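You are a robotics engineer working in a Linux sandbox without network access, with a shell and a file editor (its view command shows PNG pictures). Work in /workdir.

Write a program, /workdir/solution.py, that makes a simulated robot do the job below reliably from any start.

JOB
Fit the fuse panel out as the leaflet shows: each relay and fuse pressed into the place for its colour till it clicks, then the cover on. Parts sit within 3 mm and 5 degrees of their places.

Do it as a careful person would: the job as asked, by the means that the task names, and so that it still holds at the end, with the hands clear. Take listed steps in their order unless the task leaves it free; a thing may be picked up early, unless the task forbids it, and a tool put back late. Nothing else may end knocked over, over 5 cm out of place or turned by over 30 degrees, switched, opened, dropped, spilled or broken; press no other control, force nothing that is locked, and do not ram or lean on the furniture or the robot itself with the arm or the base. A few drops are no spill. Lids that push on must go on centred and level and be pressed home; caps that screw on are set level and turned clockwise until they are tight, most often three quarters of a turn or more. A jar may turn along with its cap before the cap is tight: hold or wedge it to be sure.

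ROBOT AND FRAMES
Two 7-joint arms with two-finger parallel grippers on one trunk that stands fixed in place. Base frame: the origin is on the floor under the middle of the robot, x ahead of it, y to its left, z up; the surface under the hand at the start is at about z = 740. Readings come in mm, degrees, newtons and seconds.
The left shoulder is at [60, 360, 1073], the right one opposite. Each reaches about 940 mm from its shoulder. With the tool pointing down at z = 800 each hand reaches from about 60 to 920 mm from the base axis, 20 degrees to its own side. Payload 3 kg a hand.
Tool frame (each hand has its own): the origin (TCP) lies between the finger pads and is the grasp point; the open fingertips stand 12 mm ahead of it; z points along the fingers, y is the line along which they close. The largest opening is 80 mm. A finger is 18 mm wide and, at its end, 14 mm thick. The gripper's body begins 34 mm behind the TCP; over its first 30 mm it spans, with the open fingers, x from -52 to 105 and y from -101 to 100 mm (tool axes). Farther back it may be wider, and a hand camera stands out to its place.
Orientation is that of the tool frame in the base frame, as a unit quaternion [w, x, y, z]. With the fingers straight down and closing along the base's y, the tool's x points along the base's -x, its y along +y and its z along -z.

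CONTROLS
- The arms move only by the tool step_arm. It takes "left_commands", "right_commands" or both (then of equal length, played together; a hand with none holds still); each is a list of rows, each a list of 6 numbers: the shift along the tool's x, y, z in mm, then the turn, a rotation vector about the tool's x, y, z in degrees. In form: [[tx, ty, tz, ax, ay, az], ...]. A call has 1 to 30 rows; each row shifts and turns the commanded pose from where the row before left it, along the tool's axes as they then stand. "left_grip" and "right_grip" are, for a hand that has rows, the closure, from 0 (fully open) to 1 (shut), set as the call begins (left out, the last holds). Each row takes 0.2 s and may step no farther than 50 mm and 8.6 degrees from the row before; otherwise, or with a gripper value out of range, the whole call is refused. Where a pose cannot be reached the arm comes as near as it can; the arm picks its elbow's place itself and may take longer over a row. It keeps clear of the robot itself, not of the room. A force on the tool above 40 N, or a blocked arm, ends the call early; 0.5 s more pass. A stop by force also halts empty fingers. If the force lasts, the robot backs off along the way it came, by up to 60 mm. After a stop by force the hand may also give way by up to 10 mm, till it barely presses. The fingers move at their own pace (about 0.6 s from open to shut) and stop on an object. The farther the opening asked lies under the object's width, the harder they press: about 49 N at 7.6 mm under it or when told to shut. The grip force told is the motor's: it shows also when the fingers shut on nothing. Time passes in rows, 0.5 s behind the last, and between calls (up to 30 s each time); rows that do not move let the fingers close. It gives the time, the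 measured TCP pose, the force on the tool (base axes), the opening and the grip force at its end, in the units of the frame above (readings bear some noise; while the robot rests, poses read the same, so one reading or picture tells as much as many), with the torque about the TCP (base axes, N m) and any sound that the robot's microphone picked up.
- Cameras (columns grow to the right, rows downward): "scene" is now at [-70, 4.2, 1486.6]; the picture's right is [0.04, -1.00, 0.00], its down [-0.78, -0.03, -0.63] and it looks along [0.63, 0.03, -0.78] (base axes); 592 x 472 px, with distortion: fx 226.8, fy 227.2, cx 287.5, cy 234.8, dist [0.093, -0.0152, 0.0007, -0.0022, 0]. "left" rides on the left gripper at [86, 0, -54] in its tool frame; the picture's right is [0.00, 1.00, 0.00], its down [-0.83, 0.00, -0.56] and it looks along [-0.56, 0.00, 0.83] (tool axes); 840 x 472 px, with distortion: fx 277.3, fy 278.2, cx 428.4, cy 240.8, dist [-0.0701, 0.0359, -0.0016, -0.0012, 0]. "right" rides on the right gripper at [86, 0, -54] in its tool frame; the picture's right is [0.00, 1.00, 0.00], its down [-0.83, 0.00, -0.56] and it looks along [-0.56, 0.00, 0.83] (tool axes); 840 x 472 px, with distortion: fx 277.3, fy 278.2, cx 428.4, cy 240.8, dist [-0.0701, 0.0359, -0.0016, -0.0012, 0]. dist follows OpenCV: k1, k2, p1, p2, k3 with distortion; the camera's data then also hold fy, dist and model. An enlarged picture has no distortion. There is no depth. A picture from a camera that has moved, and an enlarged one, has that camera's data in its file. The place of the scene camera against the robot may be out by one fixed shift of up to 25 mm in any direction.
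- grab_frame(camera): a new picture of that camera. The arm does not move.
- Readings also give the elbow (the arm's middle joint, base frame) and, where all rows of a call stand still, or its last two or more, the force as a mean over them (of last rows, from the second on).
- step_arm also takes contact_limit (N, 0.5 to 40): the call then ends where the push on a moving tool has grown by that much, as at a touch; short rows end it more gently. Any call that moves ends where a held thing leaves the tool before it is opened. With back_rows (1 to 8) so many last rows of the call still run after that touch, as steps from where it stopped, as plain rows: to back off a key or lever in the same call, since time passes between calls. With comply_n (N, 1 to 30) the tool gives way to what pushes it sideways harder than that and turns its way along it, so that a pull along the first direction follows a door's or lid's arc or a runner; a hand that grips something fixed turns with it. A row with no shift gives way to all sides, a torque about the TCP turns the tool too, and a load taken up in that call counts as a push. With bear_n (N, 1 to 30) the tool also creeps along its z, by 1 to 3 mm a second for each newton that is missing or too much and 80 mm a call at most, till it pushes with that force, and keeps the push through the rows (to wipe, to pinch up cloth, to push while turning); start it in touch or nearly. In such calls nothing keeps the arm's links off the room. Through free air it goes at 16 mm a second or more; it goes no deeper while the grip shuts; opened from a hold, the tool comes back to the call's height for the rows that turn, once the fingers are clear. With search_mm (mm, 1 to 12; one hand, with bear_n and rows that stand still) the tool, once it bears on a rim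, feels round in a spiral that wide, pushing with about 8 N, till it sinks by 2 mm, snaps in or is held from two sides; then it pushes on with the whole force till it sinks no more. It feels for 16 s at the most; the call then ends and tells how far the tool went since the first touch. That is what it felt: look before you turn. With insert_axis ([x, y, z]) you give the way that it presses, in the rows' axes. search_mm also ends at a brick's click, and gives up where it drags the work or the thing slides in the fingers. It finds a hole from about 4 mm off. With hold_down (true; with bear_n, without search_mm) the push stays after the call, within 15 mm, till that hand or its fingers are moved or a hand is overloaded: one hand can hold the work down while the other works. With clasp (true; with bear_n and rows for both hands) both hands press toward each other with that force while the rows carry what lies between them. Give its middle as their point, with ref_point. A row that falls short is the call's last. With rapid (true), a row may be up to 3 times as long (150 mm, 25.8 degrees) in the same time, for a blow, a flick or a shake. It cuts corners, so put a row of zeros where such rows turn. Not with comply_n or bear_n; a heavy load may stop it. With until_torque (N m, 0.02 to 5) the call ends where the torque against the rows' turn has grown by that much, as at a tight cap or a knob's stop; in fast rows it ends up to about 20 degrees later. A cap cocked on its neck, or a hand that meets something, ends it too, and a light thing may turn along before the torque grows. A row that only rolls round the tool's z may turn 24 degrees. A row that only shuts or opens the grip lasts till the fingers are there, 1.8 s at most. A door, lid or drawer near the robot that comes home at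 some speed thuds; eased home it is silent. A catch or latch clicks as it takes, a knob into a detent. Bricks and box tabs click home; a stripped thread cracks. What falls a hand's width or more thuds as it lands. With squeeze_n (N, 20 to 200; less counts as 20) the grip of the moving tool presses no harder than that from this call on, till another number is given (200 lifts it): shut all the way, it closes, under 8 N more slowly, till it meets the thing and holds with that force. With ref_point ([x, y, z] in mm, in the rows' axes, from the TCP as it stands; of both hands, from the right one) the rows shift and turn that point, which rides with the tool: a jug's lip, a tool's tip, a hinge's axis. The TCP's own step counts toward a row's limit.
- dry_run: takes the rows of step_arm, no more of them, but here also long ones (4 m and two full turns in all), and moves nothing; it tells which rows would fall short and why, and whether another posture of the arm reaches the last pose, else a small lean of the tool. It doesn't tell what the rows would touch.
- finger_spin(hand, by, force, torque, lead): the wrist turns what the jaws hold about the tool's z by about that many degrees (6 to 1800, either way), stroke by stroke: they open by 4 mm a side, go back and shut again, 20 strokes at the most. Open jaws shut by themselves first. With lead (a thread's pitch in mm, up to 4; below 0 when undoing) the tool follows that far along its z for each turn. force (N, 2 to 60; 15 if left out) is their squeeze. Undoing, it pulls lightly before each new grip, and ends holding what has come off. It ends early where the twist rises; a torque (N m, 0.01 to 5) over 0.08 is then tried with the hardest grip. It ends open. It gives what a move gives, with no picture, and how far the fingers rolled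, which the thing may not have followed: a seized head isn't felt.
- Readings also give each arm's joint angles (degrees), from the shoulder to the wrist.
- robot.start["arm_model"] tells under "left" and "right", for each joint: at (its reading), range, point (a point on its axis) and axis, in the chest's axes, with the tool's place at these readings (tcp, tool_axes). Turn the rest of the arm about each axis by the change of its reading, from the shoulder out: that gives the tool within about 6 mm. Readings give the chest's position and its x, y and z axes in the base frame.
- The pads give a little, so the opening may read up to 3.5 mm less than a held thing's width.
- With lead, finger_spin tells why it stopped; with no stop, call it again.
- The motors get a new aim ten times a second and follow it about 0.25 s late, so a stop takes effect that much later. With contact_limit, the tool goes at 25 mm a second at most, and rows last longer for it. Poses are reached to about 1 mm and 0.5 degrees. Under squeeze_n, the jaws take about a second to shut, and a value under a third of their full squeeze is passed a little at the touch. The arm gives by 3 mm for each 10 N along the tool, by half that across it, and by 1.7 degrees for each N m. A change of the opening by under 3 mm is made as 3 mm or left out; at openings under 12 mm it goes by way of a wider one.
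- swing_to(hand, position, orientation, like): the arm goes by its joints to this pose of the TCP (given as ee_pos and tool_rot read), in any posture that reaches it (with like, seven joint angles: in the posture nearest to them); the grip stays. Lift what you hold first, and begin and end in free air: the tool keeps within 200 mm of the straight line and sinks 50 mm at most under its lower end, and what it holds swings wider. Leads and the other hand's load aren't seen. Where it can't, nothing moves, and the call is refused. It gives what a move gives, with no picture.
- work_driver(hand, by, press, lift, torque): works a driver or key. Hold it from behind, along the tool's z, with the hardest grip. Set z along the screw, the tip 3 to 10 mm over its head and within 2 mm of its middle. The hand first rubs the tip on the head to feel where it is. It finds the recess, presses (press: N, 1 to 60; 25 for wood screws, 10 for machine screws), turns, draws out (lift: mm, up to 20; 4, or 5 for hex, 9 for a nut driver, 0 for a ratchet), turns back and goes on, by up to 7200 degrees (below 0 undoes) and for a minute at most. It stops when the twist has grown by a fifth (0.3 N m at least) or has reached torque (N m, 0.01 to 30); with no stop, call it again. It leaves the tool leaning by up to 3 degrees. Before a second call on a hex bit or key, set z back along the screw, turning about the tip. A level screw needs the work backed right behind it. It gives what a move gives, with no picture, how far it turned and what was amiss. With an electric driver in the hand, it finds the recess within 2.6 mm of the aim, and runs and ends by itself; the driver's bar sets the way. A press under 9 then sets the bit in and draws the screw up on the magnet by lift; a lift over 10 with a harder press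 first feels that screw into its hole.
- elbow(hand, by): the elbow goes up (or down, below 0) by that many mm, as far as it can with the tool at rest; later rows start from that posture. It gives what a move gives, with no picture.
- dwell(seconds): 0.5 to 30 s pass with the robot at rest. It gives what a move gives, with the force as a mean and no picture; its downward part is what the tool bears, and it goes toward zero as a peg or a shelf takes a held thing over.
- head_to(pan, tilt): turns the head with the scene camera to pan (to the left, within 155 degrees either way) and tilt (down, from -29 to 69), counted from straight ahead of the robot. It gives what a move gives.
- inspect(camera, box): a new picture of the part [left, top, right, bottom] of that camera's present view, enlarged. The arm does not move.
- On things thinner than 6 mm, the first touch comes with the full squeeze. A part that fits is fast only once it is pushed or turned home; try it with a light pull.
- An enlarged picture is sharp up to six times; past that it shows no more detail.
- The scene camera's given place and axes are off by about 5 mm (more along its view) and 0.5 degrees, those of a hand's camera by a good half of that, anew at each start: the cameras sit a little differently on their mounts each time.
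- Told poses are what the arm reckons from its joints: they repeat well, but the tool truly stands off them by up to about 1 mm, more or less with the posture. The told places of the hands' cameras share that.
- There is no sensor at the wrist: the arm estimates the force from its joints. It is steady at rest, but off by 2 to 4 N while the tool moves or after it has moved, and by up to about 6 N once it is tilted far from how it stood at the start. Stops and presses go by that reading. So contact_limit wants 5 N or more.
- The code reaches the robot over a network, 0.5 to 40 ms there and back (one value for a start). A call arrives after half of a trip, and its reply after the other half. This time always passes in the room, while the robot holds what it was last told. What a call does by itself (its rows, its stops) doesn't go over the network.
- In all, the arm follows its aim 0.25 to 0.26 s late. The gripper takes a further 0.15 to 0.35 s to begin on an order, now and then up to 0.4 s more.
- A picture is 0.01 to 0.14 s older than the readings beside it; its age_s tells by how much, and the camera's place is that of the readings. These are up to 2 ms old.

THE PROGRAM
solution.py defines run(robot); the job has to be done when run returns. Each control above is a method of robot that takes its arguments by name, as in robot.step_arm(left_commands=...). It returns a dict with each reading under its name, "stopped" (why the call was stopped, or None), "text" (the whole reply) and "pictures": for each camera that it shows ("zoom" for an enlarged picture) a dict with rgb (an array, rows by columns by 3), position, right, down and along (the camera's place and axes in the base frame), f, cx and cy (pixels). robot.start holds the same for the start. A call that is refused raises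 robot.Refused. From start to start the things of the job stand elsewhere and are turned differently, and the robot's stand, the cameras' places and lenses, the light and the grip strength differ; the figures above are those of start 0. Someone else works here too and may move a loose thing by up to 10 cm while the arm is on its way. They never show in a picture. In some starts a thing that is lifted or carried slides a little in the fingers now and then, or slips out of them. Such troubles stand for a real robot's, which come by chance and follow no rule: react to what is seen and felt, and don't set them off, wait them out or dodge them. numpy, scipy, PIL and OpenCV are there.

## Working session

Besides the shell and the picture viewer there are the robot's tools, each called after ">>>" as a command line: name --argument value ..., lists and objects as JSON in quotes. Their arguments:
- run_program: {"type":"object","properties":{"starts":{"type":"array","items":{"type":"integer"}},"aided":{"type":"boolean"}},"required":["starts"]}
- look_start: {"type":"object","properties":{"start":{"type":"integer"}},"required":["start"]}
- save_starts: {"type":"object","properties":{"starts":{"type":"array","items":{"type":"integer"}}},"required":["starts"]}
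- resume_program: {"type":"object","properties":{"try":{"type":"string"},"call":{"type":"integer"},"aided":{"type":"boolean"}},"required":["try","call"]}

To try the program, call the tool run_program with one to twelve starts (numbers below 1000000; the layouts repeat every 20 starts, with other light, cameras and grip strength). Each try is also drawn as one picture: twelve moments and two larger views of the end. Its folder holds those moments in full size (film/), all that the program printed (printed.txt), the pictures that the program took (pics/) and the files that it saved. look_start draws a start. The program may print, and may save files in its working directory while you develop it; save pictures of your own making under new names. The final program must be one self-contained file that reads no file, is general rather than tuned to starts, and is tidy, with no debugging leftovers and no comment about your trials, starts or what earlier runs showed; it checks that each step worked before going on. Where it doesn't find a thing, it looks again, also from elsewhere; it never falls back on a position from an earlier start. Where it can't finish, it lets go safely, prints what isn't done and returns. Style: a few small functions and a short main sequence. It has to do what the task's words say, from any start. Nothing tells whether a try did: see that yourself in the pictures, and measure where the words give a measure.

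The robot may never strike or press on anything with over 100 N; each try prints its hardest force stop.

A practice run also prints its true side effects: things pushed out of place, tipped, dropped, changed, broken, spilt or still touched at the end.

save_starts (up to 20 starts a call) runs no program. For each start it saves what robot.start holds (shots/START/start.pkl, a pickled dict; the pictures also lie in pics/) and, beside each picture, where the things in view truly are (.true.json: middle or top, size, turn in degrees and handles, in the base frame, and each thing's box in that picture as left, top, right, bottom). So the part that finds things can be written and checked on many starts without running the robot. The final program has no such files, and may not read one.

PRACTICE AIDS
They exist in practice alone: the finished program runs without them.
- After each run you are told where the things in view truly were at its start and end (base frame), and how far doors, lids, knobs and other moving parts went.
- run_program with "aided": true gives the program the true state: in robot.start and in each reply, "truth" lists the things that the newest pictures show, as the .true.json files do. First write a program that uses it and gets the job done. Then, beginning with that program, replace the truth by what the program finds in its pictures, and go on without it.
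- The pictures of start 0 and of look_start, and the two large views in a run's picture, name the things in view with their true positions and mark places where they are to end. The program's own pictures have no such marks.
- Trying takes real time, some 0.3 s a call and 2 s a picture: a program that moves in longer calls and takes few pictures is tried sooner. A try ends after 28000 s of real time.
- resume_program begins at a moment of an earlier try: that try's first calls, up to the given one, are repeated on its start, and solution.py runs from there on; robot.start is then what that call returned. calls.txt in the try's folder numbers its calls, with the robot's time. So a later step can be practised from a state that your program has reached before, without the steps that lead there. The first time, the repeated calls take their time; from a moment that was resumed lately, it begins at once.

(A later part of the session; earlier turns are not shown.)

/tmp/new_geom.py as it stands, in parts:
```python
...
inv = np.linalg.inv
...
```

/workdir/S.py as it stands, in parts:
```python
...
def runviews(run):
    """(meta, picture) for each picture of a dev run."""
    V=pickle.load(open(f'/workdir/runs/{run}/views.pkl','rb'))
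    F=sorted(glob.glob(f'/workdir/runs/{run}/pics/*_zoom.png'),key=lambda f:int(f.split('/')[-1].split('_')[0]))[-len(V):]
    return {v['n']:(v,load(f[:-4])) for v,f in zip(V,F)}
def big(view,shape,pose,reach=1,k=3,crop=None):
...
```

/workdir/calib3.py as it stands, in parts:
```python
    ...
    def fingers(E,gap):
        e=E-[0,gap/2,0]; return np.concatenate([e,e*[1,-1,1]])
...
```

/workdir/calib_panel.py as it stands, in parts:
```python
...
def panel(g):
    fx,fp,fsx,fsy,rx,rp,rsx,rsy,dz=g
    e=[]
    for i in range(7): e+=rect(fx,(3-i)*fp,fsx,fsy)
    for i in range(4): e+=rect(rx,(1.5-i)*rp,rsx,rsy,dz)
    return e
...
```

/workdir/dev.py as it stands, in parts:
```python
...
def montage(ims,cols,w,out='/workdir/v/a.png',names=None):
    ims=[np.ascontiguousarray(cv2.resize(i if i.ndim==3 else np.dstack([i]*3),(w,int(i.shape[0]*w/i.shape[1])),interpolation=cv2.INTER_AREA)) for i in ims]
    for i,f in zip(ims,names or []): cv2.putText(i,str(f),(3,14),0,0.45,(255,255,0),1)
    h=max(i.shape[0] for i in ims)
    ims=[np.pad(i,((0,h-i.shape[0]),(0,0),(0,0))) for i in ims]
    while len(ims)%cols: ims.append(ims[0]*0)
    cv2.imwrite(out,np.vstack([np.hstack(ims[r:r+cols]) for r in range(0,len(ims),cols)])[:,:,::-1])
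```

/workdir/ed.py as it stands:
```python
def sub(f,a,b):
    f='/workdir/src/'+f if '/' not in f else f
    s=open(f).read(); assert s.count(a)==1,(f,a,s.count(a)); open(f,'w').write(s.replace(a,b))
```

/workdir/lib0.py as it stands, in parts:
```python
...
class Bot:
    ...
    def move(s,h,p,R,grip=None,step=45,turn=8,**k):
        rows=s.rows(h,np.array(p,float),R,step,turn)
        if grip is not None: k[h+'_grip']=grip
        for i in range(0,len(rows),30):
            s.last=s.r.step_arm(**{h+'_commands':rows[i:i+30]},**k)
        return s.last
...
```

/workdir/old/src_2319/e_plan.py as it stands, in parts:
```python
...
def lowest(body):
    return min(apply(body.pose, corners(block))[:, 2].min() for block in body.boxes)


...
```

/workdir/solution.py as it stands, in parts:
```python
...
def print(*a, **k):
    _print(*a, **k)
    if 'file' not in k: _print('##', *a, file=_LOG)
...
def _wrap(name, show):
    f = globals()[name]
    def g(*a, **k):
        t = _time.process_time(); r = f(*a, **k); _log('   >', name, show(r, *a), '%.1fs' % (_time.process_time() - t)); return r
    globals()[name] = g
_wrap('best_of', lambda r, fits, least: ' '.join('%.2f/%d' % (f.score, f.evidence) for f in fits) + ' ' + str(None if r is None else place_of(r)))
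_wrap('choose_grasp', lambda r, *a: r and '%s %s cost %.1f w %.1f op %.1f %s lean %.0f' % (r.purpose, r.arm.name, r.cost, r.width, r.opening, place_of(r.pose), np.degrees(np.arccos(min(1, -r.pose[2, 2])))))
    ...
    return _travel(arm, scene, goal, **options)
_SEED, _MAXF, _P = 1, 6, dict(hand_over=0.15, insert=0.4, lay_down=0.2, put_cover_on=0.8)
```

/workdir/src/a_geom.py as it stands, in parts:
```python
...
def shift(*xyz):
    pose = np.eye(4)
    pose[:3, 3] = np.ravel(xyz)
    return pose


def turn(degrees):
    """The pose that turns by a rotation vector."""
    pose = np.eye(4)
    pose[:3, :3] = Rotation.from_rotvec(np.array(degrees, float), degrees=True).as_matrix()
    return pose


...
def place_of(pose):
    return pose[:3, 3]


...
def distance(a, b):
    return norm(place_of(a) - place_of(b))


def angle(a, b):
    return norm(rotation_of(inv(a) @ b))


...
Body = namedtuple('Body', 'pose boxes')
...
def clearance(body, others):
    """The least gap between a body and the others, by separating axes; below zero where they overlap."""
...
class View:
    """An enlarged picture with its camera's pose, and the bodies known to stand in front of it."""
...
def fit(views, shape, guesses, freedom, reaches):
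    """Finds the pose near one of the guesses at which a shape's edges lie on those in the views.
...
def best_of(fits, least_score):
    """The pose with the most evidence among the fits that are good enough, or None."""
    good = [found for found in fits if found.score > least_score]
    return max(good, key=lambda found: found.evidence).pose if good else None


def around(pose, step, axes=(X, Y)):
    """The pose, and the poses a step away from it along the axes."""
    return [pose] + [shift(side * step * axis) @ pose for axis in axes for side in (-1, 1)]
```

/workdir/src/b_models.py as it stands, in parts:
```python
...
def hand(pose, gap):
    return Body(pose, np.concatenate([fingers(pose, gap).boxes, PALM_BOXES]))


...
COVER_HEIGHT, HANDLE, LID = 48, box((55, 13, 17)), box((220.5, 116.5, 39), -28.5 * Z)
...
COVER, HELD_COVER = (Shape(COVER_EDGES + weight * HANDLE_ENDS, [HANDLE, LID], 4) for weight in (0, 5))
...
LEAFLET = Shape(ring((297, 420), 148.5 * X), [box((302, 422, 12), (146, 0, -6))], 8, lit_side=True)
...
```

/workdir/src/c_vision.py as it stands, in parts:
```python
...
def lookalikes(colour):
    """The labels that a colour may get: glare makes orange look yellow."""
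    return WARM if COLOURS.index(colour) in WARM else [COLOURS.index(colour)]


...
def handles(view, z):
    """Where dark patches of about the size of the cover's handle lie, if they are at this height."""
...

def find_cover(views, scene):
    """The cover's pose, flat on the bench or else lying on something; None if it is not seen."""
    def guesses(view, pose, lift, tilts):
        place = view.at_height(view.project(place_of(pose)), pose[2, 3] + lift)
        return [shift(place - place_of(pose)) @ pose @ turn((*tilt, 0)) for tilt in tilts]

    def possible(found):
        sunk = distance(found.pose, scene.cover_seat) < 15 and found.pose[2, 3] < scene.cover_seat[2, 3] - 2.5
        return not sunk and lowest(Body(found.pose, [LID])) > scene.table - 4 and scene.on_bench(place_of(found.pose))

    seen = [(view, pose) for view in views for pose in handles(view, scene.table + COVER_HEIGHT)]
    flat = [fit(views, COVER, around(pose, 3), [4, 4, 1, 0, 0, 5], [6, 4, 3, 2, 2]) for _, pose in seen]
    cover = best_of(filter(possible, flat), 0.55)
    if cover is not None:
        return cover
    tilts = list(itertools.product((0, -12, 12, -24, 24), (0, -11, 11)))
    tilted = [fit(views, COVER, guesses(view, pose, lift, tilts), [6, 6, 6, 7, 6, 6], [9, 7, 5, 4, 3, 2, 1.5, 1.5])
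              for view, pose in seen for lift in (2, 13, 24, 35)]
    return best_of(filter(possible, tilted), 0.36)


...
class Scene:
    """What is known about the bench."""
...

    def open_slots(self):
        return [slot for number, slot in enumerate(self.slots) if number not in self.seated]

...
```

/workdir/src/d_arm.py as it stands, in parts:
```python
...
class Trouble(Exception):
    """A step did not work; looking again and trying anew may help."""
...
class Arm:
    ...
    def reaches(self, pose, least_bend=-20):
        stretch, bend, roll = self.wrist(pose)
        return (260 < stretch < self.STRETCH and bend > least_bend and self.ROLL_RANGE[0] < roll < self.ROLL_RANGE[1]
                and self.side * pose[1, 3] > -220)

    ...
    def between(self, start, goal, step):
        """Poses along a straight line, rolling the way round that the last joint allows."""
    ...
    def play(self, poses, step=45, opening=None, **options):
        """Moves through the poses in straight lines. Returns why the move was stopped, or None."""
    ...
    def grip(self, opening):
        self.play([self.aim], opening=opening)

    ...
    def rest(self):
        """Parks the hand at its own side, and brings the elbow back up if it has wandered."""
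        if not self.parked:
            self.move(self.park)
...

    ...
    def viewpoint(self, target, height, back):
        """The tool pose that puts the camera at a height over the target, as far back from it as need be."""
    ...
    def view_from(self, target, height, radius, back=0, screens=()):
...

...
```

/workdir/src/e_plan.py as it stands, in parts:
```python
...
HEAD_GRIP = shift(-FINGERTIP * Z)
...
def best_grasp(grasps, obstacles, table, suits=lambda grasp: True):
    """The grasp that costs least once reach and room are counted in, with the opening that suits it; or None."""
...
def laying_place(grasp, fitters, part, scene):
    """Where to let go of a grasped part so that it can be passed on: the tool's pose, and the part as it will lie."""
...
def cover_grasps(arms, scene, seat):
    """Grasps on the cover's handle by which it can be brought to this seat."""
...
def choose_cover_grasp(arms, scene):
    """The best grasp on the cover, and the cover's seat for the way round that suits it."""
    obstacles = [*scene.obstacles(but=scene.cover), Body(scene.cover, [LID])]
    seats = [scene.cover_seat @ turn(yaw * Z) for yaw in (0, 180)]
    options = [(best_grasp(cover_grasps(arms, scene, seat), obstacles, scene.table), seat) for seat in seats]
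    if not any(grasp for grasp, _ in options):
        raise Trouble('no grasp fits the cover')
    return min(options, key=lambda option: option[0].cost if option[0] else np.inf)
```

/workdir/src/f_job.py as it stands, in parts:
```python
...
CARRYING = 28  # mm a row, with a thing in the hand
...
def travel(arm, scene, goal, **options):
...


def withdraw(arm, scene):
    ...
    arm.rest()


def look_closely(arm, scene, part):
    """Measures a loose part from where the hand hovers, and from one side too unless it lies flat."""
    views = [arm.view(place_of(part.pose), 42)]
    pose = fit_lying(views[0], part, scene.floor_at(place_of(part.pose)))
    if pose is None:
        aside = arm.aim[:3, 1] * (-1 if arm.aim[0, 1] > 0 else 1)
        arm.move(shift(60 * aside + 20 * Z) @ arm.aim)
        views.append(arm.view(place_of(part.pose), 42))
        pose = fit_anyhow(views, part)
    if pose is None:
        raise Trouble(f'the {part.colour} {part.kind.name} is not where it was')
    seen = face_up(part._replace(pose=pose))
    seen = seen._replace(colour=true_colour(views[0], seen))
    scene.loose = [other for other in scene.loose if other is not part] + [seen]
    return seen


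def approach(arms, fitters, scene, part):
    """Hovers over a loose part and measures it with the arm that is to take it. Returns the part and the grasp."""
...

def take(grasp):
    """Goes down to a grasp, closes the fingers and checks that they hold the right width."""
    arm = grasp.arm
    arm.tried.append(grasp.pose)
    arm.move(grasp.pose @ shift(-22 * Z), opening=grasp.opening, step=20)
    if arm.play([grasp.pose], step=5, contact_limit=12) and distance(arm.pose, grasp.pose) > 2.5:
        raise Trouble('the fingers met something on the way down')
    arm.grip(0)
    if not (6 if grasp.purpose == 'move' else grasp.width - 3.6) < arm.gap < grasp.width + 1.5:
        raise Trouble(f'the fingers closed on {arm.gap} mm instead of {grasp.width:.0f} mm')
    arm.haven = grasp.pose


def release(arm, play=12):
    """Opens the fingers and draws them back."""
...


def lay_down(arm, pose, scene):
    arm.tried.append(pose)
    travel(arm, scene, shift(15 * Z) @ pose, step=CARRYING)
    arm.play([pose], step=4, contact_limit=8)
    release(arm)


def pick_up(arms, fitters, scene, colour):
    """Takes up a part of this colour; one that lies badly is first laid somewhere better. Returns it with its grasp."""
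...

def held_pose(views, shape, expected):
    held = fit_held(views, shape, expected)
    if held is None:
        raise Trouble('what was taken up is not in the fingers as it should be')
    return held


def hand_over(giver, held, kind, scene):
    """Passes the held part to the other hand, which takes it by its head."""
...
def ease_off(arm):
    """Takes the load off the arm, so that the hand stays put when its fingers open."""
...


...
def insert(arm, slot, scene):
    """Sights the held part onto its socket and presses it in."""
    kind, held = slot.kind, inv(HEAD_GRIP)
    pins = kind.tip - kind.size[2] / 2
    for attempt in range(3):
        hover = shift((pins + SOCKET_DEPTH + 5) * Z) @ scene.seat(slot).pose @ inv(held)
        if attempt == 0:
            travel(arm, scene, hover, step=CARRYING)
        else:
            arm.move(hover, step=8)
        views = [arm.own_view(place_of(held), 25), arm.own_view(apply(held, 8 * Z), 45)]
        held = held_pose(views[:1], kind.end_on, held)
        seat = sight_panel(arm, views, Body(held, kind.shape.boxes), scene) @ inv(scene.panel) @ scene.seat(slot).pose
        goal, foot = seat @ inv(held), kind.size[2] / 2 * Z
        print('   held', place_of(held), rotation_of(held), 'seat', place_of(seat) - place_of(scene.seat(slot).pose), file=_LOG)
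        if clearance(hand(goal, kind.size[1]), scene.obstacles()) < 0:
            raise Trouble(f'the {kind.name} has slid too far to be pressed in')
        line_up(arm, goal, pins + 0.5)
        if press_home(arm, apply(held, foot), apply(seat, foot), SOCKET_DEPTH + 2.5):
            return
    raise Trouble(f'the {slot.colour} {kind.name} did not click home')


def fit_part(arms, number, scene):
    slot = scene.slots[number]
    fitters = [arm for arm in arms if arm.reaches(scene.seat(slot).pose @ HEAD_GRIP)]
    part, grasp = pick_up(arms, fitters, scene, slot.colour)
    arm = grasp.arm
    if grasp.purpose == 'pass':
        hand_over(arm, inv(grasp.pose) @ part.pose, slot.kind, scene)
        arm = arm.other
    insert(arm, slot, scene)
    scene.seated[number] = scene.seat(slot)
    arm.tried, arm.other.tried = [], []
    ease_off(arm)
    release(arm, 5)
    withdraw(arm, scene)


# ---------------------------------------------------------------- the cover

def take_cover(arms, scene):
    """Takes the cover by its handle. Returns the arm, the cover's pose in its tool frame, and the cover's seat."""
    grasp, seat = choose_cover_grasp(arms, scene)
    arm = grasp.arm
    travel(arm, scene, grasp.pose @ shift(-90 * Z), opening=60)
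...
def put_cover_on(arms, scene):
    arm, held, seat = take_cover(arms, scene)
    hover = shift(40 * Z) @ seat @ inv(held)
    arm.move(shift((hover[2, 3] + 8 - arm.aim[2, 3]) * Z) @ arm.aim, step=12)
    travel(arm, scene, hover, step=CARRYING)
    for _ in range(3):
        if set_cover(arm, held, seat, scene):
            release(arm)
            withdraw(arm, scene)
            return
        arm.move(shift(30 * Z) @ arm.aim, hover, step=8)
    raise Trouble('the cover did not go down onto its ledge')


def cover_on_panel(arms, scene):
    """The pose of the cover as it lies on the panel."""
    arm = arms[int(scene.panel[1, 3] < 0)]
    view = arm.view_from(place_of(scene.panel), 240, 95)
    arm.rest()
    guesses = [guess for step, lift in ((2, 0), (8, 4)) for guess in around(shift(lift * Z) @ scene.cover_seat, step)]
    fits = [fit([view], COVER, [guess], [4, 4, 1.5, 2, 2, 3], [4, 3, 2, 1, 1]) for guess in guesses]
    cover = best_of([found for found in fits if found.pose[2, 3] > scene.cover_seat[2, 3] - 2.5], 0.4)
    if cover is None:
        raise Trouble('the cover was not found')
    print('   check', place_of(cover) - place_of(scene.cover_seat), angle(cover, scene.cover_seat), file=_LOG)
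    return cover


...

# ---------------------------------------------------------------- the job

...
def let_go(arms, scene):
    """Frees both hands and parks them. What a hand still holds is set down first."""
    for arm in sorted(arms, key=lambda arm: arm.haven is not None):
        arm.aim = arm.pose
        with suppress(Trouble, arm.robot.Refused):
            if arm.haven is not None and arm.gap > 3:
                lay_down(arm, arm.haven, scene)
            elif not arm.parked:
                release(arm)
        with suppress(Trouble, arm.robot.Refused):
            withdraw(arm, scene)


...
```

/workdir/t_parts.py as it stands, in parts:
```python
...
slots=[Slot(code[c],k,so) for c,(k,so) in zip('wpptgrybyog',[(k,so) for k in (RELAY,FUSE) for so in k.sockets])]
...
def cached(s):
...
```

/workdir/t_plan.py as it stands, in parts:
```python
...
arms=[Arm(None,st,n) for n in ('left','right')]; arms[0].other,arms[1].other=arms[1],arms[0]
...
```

View /workdir/start0/pics/000_scene.png

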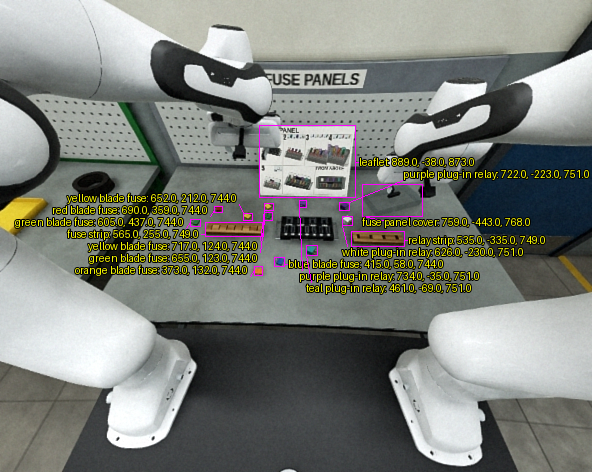

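```bash
cd /workdir; grep -n "find_parts\|^##" runs/028_start1/log.txt | cut -c1-260 | sed -n 1,40p
```

```text
35:   > find_parts blue[401. 232. 744.] orange[368. 332. 744.] green[698. 308. 744.] purple[ 449. -404.  750.] red[433. 173. 744.] yellow[420.  33. 744.] green[730. 231. 744.] yellow[681. 142. 744.] teal[ 463. -218.  750.] purple[742. -42. 750.] white[ 699. -1
145:## Setback: INJECTED drop in insert at [602.  25. 831.].
163:   > find_parts blue[402. 232. 744.] green[698. 308. 744.] red[434. 173. 744.] orange[369. 332. 744.] yellow[422.  33. 744.] yellow[682. 143. 744.] purple[562.  69. 787.] green[731. 231. 744.] purple[743. -41. 750.] teal[ 464. -219.  750.] 3.0s
188:## Setback: the fingers closed on 0.0 mm instead of 28 mm.
210:   > find_parts orange[369. 331. 744.] red[433. 173. 744.] green[697. 308. 744.] yellow[421.  32. 744.] blue[402. 231. 744.] yellow[681. 143. 744.] purple[742. -40. 750.] green[730. 232. 744.] teal[ 464. -218.  750.] purple[ 473. -126.  750.] 1.6s
338:## Setback: INJECTED drop in hand_over at [470. -18. 862.].
358:   > find_parts orange[368. 331. 744.] red[433. 173. 744.] blue[401. 232. 744.] green[699. 308. 744.] green[731. 232. 744.] yellow[421.  33. 744.] yellow[681. 143. 744.] teal[462.  63. 750.] 1.2s
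369:## Setback: INJECTED drop in hand_over at [460.  57. 847.].
387:   > find_parts blue[401. 231. 744.] green[697. 308. 744.] orange[368. 331. 744.] red[433. 173. 744.] green[729. 232. 744.] yellow[421.  33. 744.] yellow[681. 143. 744.] teal[500.  56. 753.] 1.4s
403:## Setback: INJECTED drop in lay_down at [440.  -5. 847.].
422:   > find_parts blue[402. 232. 744.] green[698. 308. 744.] red[434. 173. 744.] yellow[421.  33. 744.] orange[369. 332. 744.] teal[394. -60. 750.] yellow[681. 143. 744.] green[730. 232. 744.] 1.1s
518:## Setback: INJECTED drop in insert at [552.  87. 816.].
538:   > find_parts red[434. 173. 744.] orange[369. 332. 744.] yellow[421.  33. 744.] blue[402. 232. 744.] yellow[681. 143. 744.] green[730. 232. 744.] green[560.  88. 790.] 2.1s
563:## Setback: INJECTED drop in insert at [552.  87. 847.].
582:   > find_parts orange[368. 330. 744.] red[433. 172. 744.] blue[401. 231. 744.] yellow[421.  32. 744.] yellow[682. 143. 744.] green[565.  37. 786.] green[560.  87. 790.] 4.0s
623:## Setback: the left arm was stopped: stopped in row 1 (left hand): the force on the tool passed its limit at 58 N (the readings are from after the stop); the commanded pose is now the measured one.
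645:   > find_parts blue[402. 232. 744.] orange[369. 332. 744.] red[433. 173. 744.] yellow[420.  33. 744.] yellow[681. 143. 744.] green[458. -58. 744.] green[545.  91. 790.] 2.4s
669:## Setback: the right arm was stopped: stopped in row 1 (right hand): the force on the tool passed its limit at 63 N (the readings are from after the stop); the commanded pose is now the measured one.
689:   > find_parts blue[401. 232. 744.] red[433. 172. 744.] green[459. -88. 744.] orange[368. 331. 744.] yellow[421.  33. 744.] yellow[680. 144. 744.] green[563.  88. 786.] 2.5s
711:## Setback: the right arm was stopped: stopped in row 1 (right hand): the force on the tool passed its limit at 42 N (the readings are from after the stop); the commanded pose is now the measured one.
734:   > find_parts red[434. 172. 744.] orange[369. 330. 744.] yellow[421.  32. 744.] blue[402. 230. 744.] yellow[681. 143. 744.] green[460. -34. 744.] green[563.  94. 789.] 2.2s
756:## Setback: the left arm was stopped: stopped in row 12 (left hand): the force on the tool passed its limit at 45 N (the readings are from after the stop); the commanded pose is now the measured one.
777:   > find_parts red[433. 173. 744.] orange[368. 332. 744.] blue[401. 232. 744.] green[460.  -3. 744.] yellow[680. 143. 744.] yellow[421.  33. 744.] green[544.  88. 790.] 3.5s
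799:## Setback: the left arm was stopped: stopped in row 1 (left hand): the force on the tool passed its limit at 42 N (the readings are from after the stop); the commanded pose is now the measured one.
823:   > find_parts blue[402. 232. 744.] orange[369. 332. 744.] red[434. 173. 744.] yellow[421.  33. 744.] yellow[680. 143. 744.] green[459. -58. 744.] green[547.  89. 786.] 2.5s
847:## Setback: the right arm was stopped: stopped in row 1 (right hand): the force on the tool passed its limit at 43 N (the readings are from after the stop); the commanded pose is now the measured one.
867:   > find_parts blue[401. 232. 744.] red[433. 173. 744.] orange[368. 331. 744.] green[459. -89. 744.] yellow[421.  33. 744.] yellow[681. 144. 744.] green[563.  88. 786.] 2.5s
902:## Setback: the left arm was stopped: stopped in row 1 (left hand): the force on the tool passed its limit at 45 N (the readings are from after the stop); the commanded pose is now the measured one.
923:   > find_parts red[434. 172. 744.] orange[369. 331. 744.] yellow[421.  32. 744.] green[461. -57. 744.] blue[402. 231. 744.] yellow[682. 142. 744.] green[564.  94. 789.] 2.1s
958:## Setback: the left arm was stopped: stopped in row 1 (left hand): the force on the tool passed its limit at 42 N (the readings are from after the stop); the commanded pose is now the measured one.
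980:   > find_parts orange[369. 331. 744.] red[434. 173. 744.] blue[402. 232. 744.] green[458. -58. 744.] yellow[421.  33. 744.] yellow[681. 142. 744.] green[544.  87. 790.] 4.1s
1015:## Setback: the right arm was stopped: stopped in row 1 (right hand): the force on the tool passed its limit at 42 N (the readings are from after the stop); the commanded pose is now the measured one.
1023:## Not fitted: green fuse, red fuse, yellow fuse, blue fuse, yellow fuse, orange fuse, green fuse, the cover.
```

```bash
cd /workdir; cp -r src old/src_028b; cat > /tmp/e1.py <<'EOF'
from ed import sub
import re
f='f_job.py'
sub(f,'''def take(grasp):
    """Goes down to a grasp, closes the fingers and checks that they hold the right width."""
    arm = grasp.arm
    arm.tried.append(grasp.pose)
    arm.move(grasp.pose @ shift(-22 * Z), opening=grasp.opening, step=20)
    if arm.play([grasp.pose], step=5, contact_limit=12) and distance(arm.pose, grasp.pose) > 2.5:
        raise Trouble('the fingers met something on the way down')
    arm.grip(0)
''','''def descend(arm, pose):
    """Goes the last of the way to a pose gently, ready to stop at a touch."""
    stopped = arm.play([pose], step=5, contact_limit=12)
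    if stopped and distance(arm.pose, pose) > 2.5:
        raise Trouble(f'the {arm.name} hand did not get down to its aim: {stopped}')


def take(grasp):
    """Goes down to a grasp, closes the fingers and checks that they hold the right width."""
    arm = grasp.arm
    arm.tried.append(grasp.pose)
    arm.move(grasp.pose @ shift(-22 * Z), opening=grasp.opening, step=20)
    descend(arm, grasp.pose)
    arm.grip(0)
''')
s=open('src/f_job.py').read()
a=s.index('def lay_down('); b=s.index('def held_pose(')
s=s[:a]+'''def pick_up(grasp, part, scene):
    take(grasp)
    scene.forget(part)
    grasp.arm.move(shift(30 * Z) @ grasp.arm.aim, step=15)


def set_down(arm, pose, scene):
    """Carries what the hand holds to a pose, and lowers it there till it touches."""
    arm.tried.append(pose)
    travel(arm, scene, shift(15 * Z) @ pose, step=CARRYING)
    arm.play([pose], step=4, contact_limit=8)


def next_part(arms, fitters, scene, colour):
    """Hovers over a part of this colour and returns it with its grasp. One that lies badly is first laid elsewhere.

    A part that has fallen onto the panel comes first, as it may be in the way.
    """
    for _ in range(5):
        alike = [part for part in scene.loose if lookalikes(part.colour) == lookalikes(colour)]
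        if not alike:
            break
        first = min(alike, key=lambda part: (part.colour != colour, part.pose[2, 3] < scene.panel[2, 3]))
        part, grasp = approach(arms, fitters, scene, first)
        if part.colour != colour:
            continue
        if grasp.purpose != 'move':
            return part, grasp
        pose, lying = laying_place(grasp, fitters, part, scene)
        pick_up(grasp, part, scene)
        set_down(grasp.arm, pose, scene)
        release(grasp.arm)
        scene.loose.insert(0, lying)
    raise Trouble(f'no {colour} part could be taken up')


'''+s[b:]
a=s.index('def fit_part('); b=s.index('# ---------------------------------------------------------------- the cover')
s=s[:a]+'''def fit_part(arms, number, scene):
    """Fetches the part for a slot and presses it in, unless it proves to be home already."""
    slot = scene.slots[number]
    seat = scene.seat(slot)
    fitters = [arm for arm in arms if arm.reaches(seat.pose @ HEAD_GRIP)]
    part, grasp = next_part(arms, fitters, scene, slot.colour)
    arm = grasp.arm
    if distance(part.pose, seat.pose) > 3:
        pick_up(grasp, part, scene)
        if grasp.purpose == 'pass':
            hand_over(arm, inv(grasp.pose) @ part.pose, slot.kind, scene)
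            arm = arm.other
        insert(arm, slot, scene)
    scene.forget(part)
    scene.seated[number] = seat
    arm.tried, arm.other.tried = [], []
    ease_off(arm)
    release(arm, 5)
    withdraw(arm, scene)


'''+s[b:]
a=s.index('def cover_on_panel('); b=s.index('# ---------------------------------------------------------------- the job')
s=s[:a]+'''def sight_cover(arms, scene):
    """Measures the cover from two sides: where it was last seen, or else on the panel."""
    expected = scene.cover_seat if scene.cover is None else scene.cover
    arm = arms[int(expected[1, 3] < 0)]
    views = [arm.view_from(place_of(expected) + aside * arm.side * Y, 250, 115) for aside in (-45, 45)]
    arm.rest()
    cover = find_cover(views, scene, expected)
    if cover is None:
        raise Trouble('the cover was not found')
    print('   check', place_of(cover) - place_of(scene.cover_seat), angle(cover, scene.cover_seat), file=_LOG)
    return cover


def fit_cover(arms, scene):
    """Puts the cover on, anew if need be, till it is seen to sit square on the panel."""
    for _ in range(4):
        scene.cover = sight_cover(arms, scene)
        if any(distance(scene.cover, seat) < 4 and angle(scene.cover, seat) < 2.5 for seat in scene.cover_seats()):
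            return
        put_cover_on(arms, scene)
    raise Trouble('the cover does not sit square')


'''+s[b:]
open('src/f_job.py','w').write(s)
sub(f,'''    scene.loose = [other for other in scene.loose if other is not part] + [seen]
''','''    scene.forget(part)
    scene.loose.append(seen)
''')
sub(f,'''            travel(arm, scene, hover, step=CARRYING)
        else:
''','''            travel(arm, scene, shift(37 * Z) @ hover, step=CARRYING)
            descend(arm, hover)
        else:
''')
sub(f,'''    arm.move(shift((hover[2, 3] + 8 - arm.aim[2, 3]) * Z) @ arm.aim, step=12)
''','''    arm.move(shift((scene.table + 72 - lowest(Body(arm.aim @ held, [LID]))) * Z) @ arm.aim, step=12)
''')
sub(f,'''        with suppress(Trouble, arm.robot.Refused):
            if arm.haven is not None and arm.gap > 3:
                lay_down(arm, arm.haven, scene)
            elif not arm.parked:
                release(arm)
        with suppress(Trouble, arm.robot.Refused):
            withdraw(arm, scene)
''','''        regardless = suppress(Trouble, arm.robot.Refused)
        if arm.haven is not None and arm.gap > 3:
            with regardless:
                set_down(arm, arm.haven, scene)
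        if not arm.parked:
            with regardless:
                release(arm)
        with regardless:
            withdraw(arm, scene)
''')
f='c_vision.py'
sub(f,'''    def open_slots(self):
''','''    def cover_seats(self):
        """The cover fits either way round."""
        return [self.cover_seat @ turn(yaw * Z) for yaw in (0, 180)]

    def forget(self, part):
        self.loose = [other for other in self.loose if other is not part]

    def open_slots(self):
''')
sub(f,'''def find_cover(views, scene):
    """The cover's pose, flat on the bench or else lying on something; None if it is not seen."""
''','''def find_cover(views, scene, expected=None):
    """The cover's pose: about as expected, flat on the bench, or else lying on something. None if it is not seen."""
''')
sub(f,'''    seen = [(view, pose) for view in views for pose in handles(view, scene.table + COVER_HEIGHT)]
    flat = [fit(views, COVER, around(pose, 3), [4, 4, 1, 0, 0, 5], [6, 4, 3, 2, 2]) for _, pose in seen]
    cover = best_of(filter(possible, flat), 0.55)
''','''    seen = [(view, pose) for view in views for pose in handles(view, scene.table + COVER_HEIGHT)]
    starts = [] if expected is None else around(expected, 4, (X, Y, Z))
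    near = [fit(views, COVER, [guess], [4, 4, 3, 2, 2, 3], [6, 4, 3, 2, 1.5, 1.5]) for guess in starts]
    flat = [fit(views, COVER, around(pose, 3), [4, 4, 1, 0, 0, 5], [6, 4, 3, 2, 2]) for _, pose in seen]
    cover = best_of(filter(possible, near + flat), 0.55)
''')
sub('e_plan.py','''    seats = [scene.cover_seat @ turn(yaw * Z) for yaw in (0, 180)]
    options = [(best_grasp(cover_grasps(arms, scene, seat), obstacles, scene.table), seat) for seat in seats]
''','''    options = [(best_grasp(cover_grasps(arms, scene, seat), obstacles, scene.table), seat)
               for seat in scene.cover_seats()]
''')
sub('/workdir/z_dev.txt',"lambda r, fits, least: ' '.join","lambda r, fits, least: ' '.join")
sub('/workdir/z_fault.txt',"lay_down=0.2","set_down=0.2")
EOF
cp /tmp/e1.py e1.py; python e1.py; rm e1.py
cat > t_sc.py <<'EOF'
from t_plan import *
for s in range(20):
    sc=cached(s); out=[]
    for e in (sc.cover,sc.cover_seat):
        arm=arms[int(e[1,3]<0)]
        P=[arm.viewpoint(place_of(e)+a*arm.side*Y,250,0) for a in (-45,45)]
        path=arm.between(arm.park,P[0],20)+arm.between(P[0],P[1],20)+arm.between(P[1],arm.park,20)
        out.append('%s leaf %.0f other %.0f reach %s low %.0f'%(place_of(e).round(),min(clearance(hand(p,80),[Body(sc.leaflet,LEAFLET.boxes)]) for p in path),min(clearance(hand(p,80),[hand(arm.other.park,80)]) for p in path),[int(arm.reaches(p)) for p in P],min(lowest(hand(p,80)) for p in path)))
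    print(s,*out)
EOF
python t_sc.py
```

```text
0 [ 758. -443.  788.] leaf 109 other 666 reach [1, 1] low 958 [575. -50. 812.] leaf 209 other 273 reach [1, 1] low 964
1 [ 690. -440.  787.] leaf 108 other 663 reach [1, 1] low 945 [575.   0. 812.] leaf 213 other 223 reach [1, 1] low 964
2 [ 913. -300.  788.] leaf 126 other 523 reach [1, 1] low 987 [675. -50. 812.] leaf 218 other 273 reach [1, 1] low 975
3 [ 757. -380.  789.] leaf 144 other 603 reach [1, 1] low 959 [625.   0. 812.] leaf 234 other 223 reach [1, 1] low 969
4 [ 752. -242.  788.] leaf 150 other 465 reach [1, 1] low 958 [625.   0. 812.] leaf 226 other 223 reach [1, 1] low 969
5 [ 864. -292.  788.] leaf 177 other 515 reach [1, 1] low 982 [675.   0. 812.] leaf 242 other 231 reach [1, 1] low 982
6 [ 755. -288.  789.] leaf 158 other 511 reach [1, 1] low 959 [675.   0. 812.] leaf 246 other 231 reach [1, 1] low 982
7 [ 778. -350.  788.] leaf 126 other 573 reach [1, 1] low 965 [625. -50. 812.] leaf 197 other 273 reach [1, 1] low 969
8 [ 760. -265.  789.] leaf 123 other 488 reach [1, 1] low 959 [625. 100. 812.] leaf 170 other 323 reach [1, 1] low 964
9 [ 790. -265.  789.] leaf 106 other 488 reach [1, 1] low 965 [625.  50. 812.] leaf 194 other 273 reach [1, 1] low 969
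10 [ 725. -282.  789.] leaf 86 other 505 reach [1, 1] low 952 [575.  50. 812.] leaf 187 other 273 reach [1, 1] low 964
11 [ 662. -376.  789.] leaf 94 other 599 reach [1, 1] low 941 [575. -50. 812.] leaf 173 other 273 reach [1, 1] low 964
12 [ 739. -351.  788.] leaf 116 other 574 reach [1, 1] low 958 [575. -50. 812.] leaf 212 other 273 reach [1, 1] low 964
13 [ 775. -425.  789.] leaf 157 other 648 reach [1, 1] low 966 [625. -50. 812.] leaf 239 other 273 reach [1, 1] low 969
14 [ 714. -238.  789.] leaf 103 other 461 reach [1, 1] low 952 [575. 100. 812.] leaf 177 other 323 reach [1, 1] low 964
15 [ 862. -382.  788.] leaf 155 other 605 reach [1, 1] low 981 [675. -50. 812.] leaf 217 other 273 reach [1, 1] low 975
16 [ 726. -343.  788.] leaf 77 other 566 reach [1, 1] low 952 [575. -50. 812.] leaf 167 other 273 reach [1, 1] low 964
17 [ 729. -393.  789.] leaf 149 other 616 reach [1, 1] low 953 [ 625. -100.  812.] leaf 198 other 323 reach [1, 1] low 964
18 [ 809. -333.  789.] leaf 189 other 556 reach [1, 1] low 972 [725. -50. 812.] leaf 253 other 273 reach [1, 1] low 988
19 [ 881. -332.  789.] leaf 138 other 555 reach [1, 1] low 982 [725.  50. 812.] leaf 228 other 273 reach [1, 1] low 988
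```

```bash
cd /workdir; python - <<'EOF'
from ed import sub
sub('/workdir/z_dev.txt',"_wrap('choose_grasp'","_best_of = best_of\ndef best_of(fits, least): return _best_of(list(fits), least)\n_wrap('choose_grasp'")
sub('/workdir/z_dev.txt',"' '.join('%.2f/%d' % (f.score, f.evidence) for f in fits)","' '.join('%.2f/%d' % (f.score, f.evidence) for f in sorted(fits, key=lambda f: -f.evidence)[:6])")
EOF
./build fault
```

```text
1465 solution.py
```

>>> run_program --starts '[0,1,16]'

```text
start 0: the program ran to its end; ended at 1318 s after 864 calls; force stops 0; side effects: none; picture: runs/029_start0/film.png
truly, at the start (base frame, mm): fuse panel cover middle [759.0, -443.0, 768.0], turned 110.0 degrees; green blade fuse middle [605.0, 437.0, 744.0], turned 82.0 degrees; red blade fuse middle [690.0, 359.0, 744.0], turned 98.0 degrees; yellow blade fuse middle [717.0, 124.0, 744.0], turned -47.0 degrees; blue blade fuse middle [415.0, 58.0, 744.0], turned 68.0 degrees; yellow blade fuse middle [652.0, 212.0, 744.0], turned -32.0 degrees; orange blade fuse middle [373.0, 132.0, 744.0], turned 0.0 degrees; green blade fuse middle [655.0, 123.0, 744.0], turned -20.0 degrees; white plug-in relay middle [626.0, -230.0, 751.0], turned -137.0 degrees; purple plug-in relay middle [722.0, -223.0, 751.0], turned 46.0 degrees; purple plug-in relay middle [734.0, -35.0, 751.0], turned -8.0 degrees; teal plug-in relay middle [461.0, -69.0, 751.0], turned -120.0 degrees; relay strip middle [535.0, -335.0, 749.0], turned -90.0 degrees; fuse strip middle [565.0, 255.0, 749.0], turned -90.0 degrees; leaflet middle [889.0, -38.0, 873.0], turned -90.0 degrees
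truly, at the end (base frame, mm): fuse panel cover middle [575.0, -50.0, 792.0], turned 90.0 degrees; green blade fuse middle [553.0, 37.0, 775.0], turned 90.0 degrees; red blade fuse middle [553.0, 8.0, 775.0], turned 90.0 degrees; yellow blade fuse middle [553.0, -79.0, 775.0], turned 90.0 degrees; blue blade fuse middle [553.0, -50.0, 775.0], turned 90.0 degrees; yellow blade fuse middle [553.0, -21.0, 775.0], turned 90.0 degrees; orange blade fuse middle [553.0, -108.0, 775.0], turned 90.0 degrees; green blade fuse middle [553.0, -137.0, 775.0], turned 90.0 degrees; white plug-in relay middle [603.0, 25.0, 778.0], turned -90.0 degrees; purple plug-in relay middle [603.0, -25.0, 778.0], turned -90.0 degrees; purple plug-in relay middle [603.0, -75.0, 779.0], turned -90.0 degrees; teal plug-in relay middle [602.0, -125.0, 779.0], turned 90.0 degrees; relay strip middle [535.0, -335.0, 749.0], turned -90.0 degrees; fuse strip middle [565.0, 255.0, 749.0], turned -90.0 degrees
Setback: INJECTED drop in hand_over at [467. -29. 859.].
Setback: INJECTED drop in hand_over at [407.  94. 856.].
Setback: INJECTED drop in insert at [516.  16. 858.].
Setback: INJECTED drop in set_down at [460.  90. 824.].
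Setback: INJECTED drop in set_down at [460.  60. 823.].
Setback: INJECTED drop in insert at [525. -76. 858.].
Setback: INJECTED drop in put_cover_on at [ 575. -104.  858.].
Setback: INJECTED drop in put_cover_on at [ 575. -103.  876.].
Setback: the cover was not found.
Setback: the cover was not found.

start 1: the program ran to its end; ended at 1187 s after 762 calls; force stops 0; side effects: none; picture: runs/029_start1/film.png
truly, at the start (base frame, mm): fuse panel cover middle [687.0, -440.0, 768.0], turned -108.0 degrees; green blade fuse middle [702.0, 305.0, 744.0], turned -39.0 degrees; red blade fuse middle [437.0, 169.0, 744.0], turned -51.0 degrees; yellow blade fuse middle [686.0, 143.0, 744.0], turned -8.0 degrees; blue blade fuse middle [407.0, 231.0, 744.0], turned -11.0 degrees; yellow blade fuse middle [420.0, 40.0, 744.0], turned 86.0 degrees; orange blade fuse middle [362.0, 332.0, 744.0], turned -176.0 degrees; green blade fuse middle [724.0, 236.0, 744.0], turned 140.0 degrees; white plug-in relay middle [694.0, -174.0, 751.0], turned 139.0 degrees; purple plug-in relay middle [444.0, -407.0, 751.0], turned -148.0 degrees; purple plug-in relay middle [736.0, -36.0, 751.0], turned 143.0 degrees; teal plug-in relay middle [458.0, -214.0, 751.0], turned 48.0 degrees; fuse strip middle [565.0, 305.0, 749.0], turned -90.0 degrees; relay strip middle [495.0, -270.0, 749.0], turned -109.0 degrees
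truly, at the end (base frame, mm): fuse panel cover middle [575.0, 0.0, 792.0], turned -90.0 degrees; green blade fuse middle [553.0, -87.0, 775.0], turned -90.0 degrees; red blade fuse middle [553.0, 58.0, 775.0], turned 90.0 degrees; yellow blade fuse middle [554.0, 29.0, 775.0], turned 90.0 degrees; blue blade fuse middle [553.0, 0.0, 775.0], turned 90.0 degrees; yellow blade fuse middle [553.0, -29.0, 775.0], turned 90.0 degrees; orange blade fuse middle [553.0, -58.0, 775.0], turned 90.0 degrees; green blade fuse middle [554.0, 87.0, 775.0], turned 90.0 degrees; white plug-in relay middle [603.0, 75.0, 778.0], turned -90.0 degrees; purple plug-in relay middle [603.0, -25.0, 779.0], turned -90.0 degrees; purple plug-in relay middle [603.0, 25.0, 778.0], turned -90.0 degrees; teal plug-in relay middle [603.0, -75.0, 778.0], turned -90.0 degrees; relay strip middle [495.0, -270.0, 749.0], turned -109.0 degrees; fuse strip middle [565.0, 305.0, 749.0], turned -90.0 degrees
Setback: INJECTED drop in insert at [576.  24. 855.].
Setback: INJECTED drop in insert at [604.  24. 855.].
Setback: INJECTED drop in hand_over at [456. -23. 852.].
Setback: INJECTED drop in insert at [481. -12. 863.].
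Setback: INJECTED drop in insert at [604. -76. 855.].
Setback: INJECTED drop in hand_over at [468. -14. 863.].

start 16: the program ran to its end; ended at 1413 s after 894 calls; force stops 0; side effects: none; picture: runs/029_start16/film.png
truly, at the start (base frame, mm): fuse panel cover middle [727.0, -343.0, 768.0], turned -113.0 degrees; green blade fuse middle [492.0, 16.0, 744.0], turned 100.0 degrees; red blade fuse middle [427.0, 97.0, 744.0], turned 30.0 degrees; yellow blade fuse middle [486.0, 149.0, 744.0], turned 37.0 degrees; blue blade fuse middle [441.0, -79.0, 744.0], turned 116.0 degrees; yellow blade fuse middle [617.0, 435.0, 744.0], turned 173.0 degrees; orange blade fuse middle [678.0, 303.0, 744.0], turned -46.0 degrees; green blade fuse middle [650.0, 225.0, 744.0], turned -142.0 degrees; white plug-in relay middle [586.0, -287.0, 751.0], turned -178.0 degrees; purple plug-in relay middle [457.0, -172.0, 751.0], turned 15.0 degrees; purple plug-in relay middle [679.0, 30.0, 751.0], turned -179.0 degrees; teal plug-in relay middle [416.0, -429.0, 751.0], turned 78.0 degrees; fuse strip middle [565.0, 255.0, 749.0], turned -90.0 degrees; relay strip middle [535.0, -335.0, 749.0], turned -90.0 degrees; leaflet middle [840.0, 41.0, 873.0], turned -89.0 degrees
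truly, at the end (base frame, mm): fuse panel cover middle [575.0, -50.0, 792.0], turned -90.0 degrees; green blade fuse middle [553.0, 37.0, 775.0], turned 90.0 degrees; red blade fuse middle [553.0, 8.0, 775.0], turned 90.0 degrees; yellow blade fuse middle [553.0, -21.0, 775.0], turned 90.0 degrees; blue blade fuse middle [553.0, -50.0, 775.0], turned -90.0 degrees; yellow blade fuse middle [553.0, -79.0, 775.0], turned 90.0 degrees; orange blade fuse middle [553.0, -108.0, 775.0], turned 90.0 degrees; green blade fuse middle [553.0, -137.0, 775.0], turned 90.0 degrees; white plug-in relay middle [603.0, 25.0, 778.0], turned -90.0 degrees; purple plug-in relay middle [603.0, -25.0, 778.0], turned -90.0 degrees; purple plug-in relay middle [603.0, -75.0, 778.0], turned -90.0 degrees; teal plug-in relay middle [603.0, -125.0, 779.0], turned -90.0 degrees; relay strip middle [532.0, -335.0, 749.0], turned -91.0 degrees; fuse strip middle [565.0, 255.0, 749.0], turned -90.0 degrees
Setback: INJECTED drop in hand_over at [ 546. -210.  853.].
Setback: INJECTED drop in hand_over at [446.  -5. 856.].
Setback: INJECTED drop in insert at [470.  -9. 863.].
Setback: INJECTED drop in set_down at [446.  51. 848.].
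Setback: INJECTED drop in insert at [470. -11. 864.].
Setback: INJECTED drop in insert at [504. -31. 860.].
Setback: INJECTED drop in put_cover_on at [ 625. -343.  866.].
Setback: INJECTED drop in put_cover_on at [575. -50. 859.].
Setback: the cover is not where it was.
Setback: the cover is not where it was.
Setback: no grasp fits the cover.
```

```bash
cd /workdir; for s in 0 16 1; do echo == $s; awk '/CLICK/{n=NR} {L[NR]=$0} END{for(i=n;i<=NR;i++) print L[i]}' runs/029_start$s/log.txt | grep -E "best_of|check|cover|^##|inspect" | awk '/inspe/{c=c" "$1; next} {print c, $0; c=""}' | cut -c1-170; done
```

```text
== 0
 724 726    > best_of 0.65/192 0.65/192 0.60/166 0.60/166 0.60/166 0.60/165 [ 758.74 -443.51  788.03] 0.0s
    check [ 183.64 -392.15  -23.82] 20.520102601302206
 731    > best_of 0.75/98 [ 759.36 -443.46  787.  ] 0.0s
 ## Setback: INJECTED drop in put_cover_on at [ 575. -104.  858.].
 744 746 750 752    > best_of 0.69/83 [790.79 -39.54 746.17] 0.0s
    > best_of 0.23/28 0.13/9 None 0.0s
    > best_of 0.52/164 0.47/132 0.36/80 0.27/35 0.19/18 0.17/16 [ 591.71 -120.41  815.14] 0.0s
 755 758    > best_of 0.73/240 0.73/240 0.73/240 0.73/240 0.73/240 0.73/240 [ 591.93 -120.34  813.66] 0.0s
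    check [ 16.83 -68.97   1.81] 11.02460038179538
 761    > best_of 0.65/75 [ 592.74 -119.44  813.07] 0.0s
 ## Setback: INJECTED drop in put_cover_on at [ 575. -103.  876.].
 773 775 778 781    > best_of 0.77/71 [791.89 -38.58 745.17] 0.0s
    > best_of 0.30/30 0.27/24 None 0.0s
    > best_of 0.32/32 0.30/29 0.30/29 0.26/20 0.26/20 None 0.0s
 786 789    > best_of 0.38/65 0.30/39 0.18/15 0.17/10 None 0.0s
    > best_of 0.19/12 0.18/11 None 0.0s
 ## Setback: the cover was not found.
 795 797 801 803    > best_of 0.85/105 [792.31 -37.89 744.62] 0.0s
    > best_of 0.32/36 0.20/15 0.19/12 0.14/8 None 0.0s
    > best_of 0.38/44 0.35/44 0.26/29 0.26/28 0.29/26 0.29/26 [498.66 201.09 829.59] 0.0s
 809 811    > best_of 0.19/16 0.06/1 0.05/1 0.04/0 0.04/0 0.04/0 None 0.0s
    > best_of  None 0.0s
 ## Setback: the cover was not found.
 816 819 822 825    > best_of 0.82/71 [792.33 -38.88 745.67] 0.0s
    > best_of 0.16/8 None 0.0s
    > best_of 0.30/24 0.22/13 None 0.0s
 830 832    > best_of 0.38/64 0.36/59 0.33/48 0.21/19 0.20/18 0.19/15 None 0.0s
    > best_of 0.68/211 0.68/210 0.64/189 0.25/28 0.24/27 0.22/16 [ 558.05 -121.16  813.24] 0.0s
    check [-17.05 -69.8    1.4 ] 13.770079459409502
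 835    > best_of 0.48/41 [ 558.37 -114.06  812.62] 0.0s
 842 843    > best_of 0.43/37 [-1.69  1.09 84.24] 0.0s
    cover [2.41 0.14 7.16] [-0.2   1.14 -0.43]
 858 860    > best_of 0.69/203 0.69/203 0.69/203 0.69/202 0.69/201 0.52/114 [575.45 -49.54 811.65] 0.0s
    check [ 0.36  1.82 -0.2 ] 0.046922495632316714
== 16
 726 728    > best_of 0.70/222 0.70/222 0.64/189 0.64/189 0.64/189 0.64/189 [ 727.45 -342.28  787.65] 0.0s
    check [ 152.82 -291.99  -24.2 ] 23.0120890144722
 733    > best_of 0.69/84 [ 726.52 -342.83  786.71] 0.0s
 ## Setback: INJECTED drop in put_cover_on at [ 625. -343.  866.].
 746 749 753 755    > best_of 0.73/88 [743.28  38.47 744.91] 0.0s
    > best_of 0.35/39 0.35/39 0.31/31 0.22/29 0.21/24 0.12/8 None 0.0s
    > best_of 0.73/171 0.73/171 0.73/171 0.73/170 0.73/170 0.73/170 [ 643.93 -345.05  795.82] 0.0s
 758 760    > best_of 0.74/249 0.74/249 0.74/249 0.74/249 0.73/249 0.73/249 [ 643.59 -343.61  797.53] 0.0s
    check [  68.96 -293.32  -14.31] 21.9760186464572
 763    > best_of 0.67/80 [ 642.68 -343.65  796.88] 0.0s
 ## Setback: INJECTED drop in put_cover_on at [575. -50. 859.].
 776 779 783 785    > best_of 0.77/74 [743.75  38.34 744.62] 0.0s
    > best_of 0.34/38 0.24/26 0.26/21 0.24/19 0.20/15 0.19/12 None 0.0s
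    > best_of 0.37/44 0.29/36 0.30/36 0.29/36 0.39/35 0.38/34 [598.57 204.24 796.61] 0.0s
 789 791    > best_of 0.31/44 0.30/42 0.30/42 0.30/42 0.30/42 0.30/42 None 0.0s
    > best_of 0.38/47 0.34/44 [603.24  77.21 826.75] 0.0s
    check [ 28.61 127.49  14.9 ] 91.51056851302926
 794    > best_of 0.13/3 None 0.0s
 ## Setback: the cover is not where it was.
 802 805 809 811    > best_of 0.77/92 [743.37  38.3  745.27] 0.0s
    > best_of 0.38/50 0.19/20 0.21/18 0.21/16 0.18/13 0.16/11 None 0.0s
    > best_of 0.42/57 0.42/52 0.27/36 0.28/34 0.32/32 0.26/31 [521.08 238.47 794.69] 0.0s
 815 818    > best_of 0.28/35 0.22/11 0.16/11 0.15/10 0.15/10 0.15/10 None 0.0s
    > best_of 0.36/31 [523.74  49.41 824.89] 0.0s
    check [-50.88  99.7   13.05] 19.83367595816143
 821    > best_of 0.21/7 None 0.0s
 ## Setback: the cover is not where it was.
 829 832 835 837    > best_of 0.75/64 [742.69  38.13 744.1 ] 0.0s
    > best_of  None 0.0s
    > best_of 0.24/2 None 0.0s
 841 843    > best_of 0.58/152 0.56/144 0.35/55 0.32/46 0.31/43 0.30/40 [587.15 -52.07 787.83] 0.0s
    check [ 12.52  -1.78 -24.01] 1.6971024448557812
 ## Setback: no grasp fits the cover.
 849 851 854 856    > best_of 0.70/81 [742.91  38.54 744.58] 0.0s
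    > best_of 0.29/60 0.26/43 0.19/19 0.15/12 0.12/7 None 0.0s
    > best_of 0.61/219 0.61/217 0.43/109 0.39/94 0.34/65 0.26/35 [583.62 -49.12 817.37] 0.0s
 860 862    > best_of 0.77/271 0.77/270 0.77/270 0.76/270 0.65/195 0.63/186 [584.91 -48.91 815.54] 0.0s
    check [10.29  1.38  3.7 ] 4.33741190000381
 867    > best_of 0.65/75 [584.42 -49.27 815.19] 0.0s
 873 874    > best_of 0.60/76 [ 1.32  0.65 81.06] 0.0s
    cover [ 0.79 -0.    5.01] [ 0.15  0.54 -0.04]
 888 890    > best_of 0.73/232 0.73/232 0.73/232 0.60/154 0.60/154 0.53/130 [575.17 -49.82 811.28] 0.0s
    check [ 0.54  0.47 -0.57] 0.7780891642335044
== 1
 733 735    > best_of 0.69/221 0.69/221 0.64/187 0.63/185 0.63/185 0.63/185 [ 688.11 -440.89  787.68] 0.0s
    check [ 112.32 -439.74  -24.94] 18.117859837930588
 738    > best_of 0.75/99 [ 688.82 -440.28  788.21] 0.0s
 744 745    > best_of 0.49/53 [-1.7  -0.83 81.81] 0.0s
    cover [ 0.86 -0.14  6.16] [-0.21 -0.08 -0.45]
 757 759    > best_of 0.52/127 0.53/125 0.52/122 0.52/120 0.50/112 0.49/107 None 0.0s
    > best_of 0.50/111 0.22/15 0.20/14 0.20/13 0.22/13 0.20/12 [576.12  -0.47 813.04] 0.0s
    check [0.34 0.68 0.41] 1.0217467416558659
```

```bash
cd /workdir; cat > t_cv2.py <<'EOF'
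from S import *
import sys
run=sys.argv[1]; ks=list(map(int,sys.argv[2].split(','))); P=list(map(float,sys.argv[3].split(',')))
R=runviews(run); sc=Scene(); sc.panel=shift(*P,776)
V=[View(R[k][1],R[k][0]['tool']@R[k][0]['camera'],[fingers(R[k][0]['tool'],80)]) for k in ks]
c=find_cover(V,sc,sc.cover_seat); print(c)
c=sc.cover_seat if c is None else c
montage([big(v,COVER,c,1.5,2) for v in V],2,640)
EOF
python t_cv2.py 029_start1 757,759 575,0
```

```text
None
```

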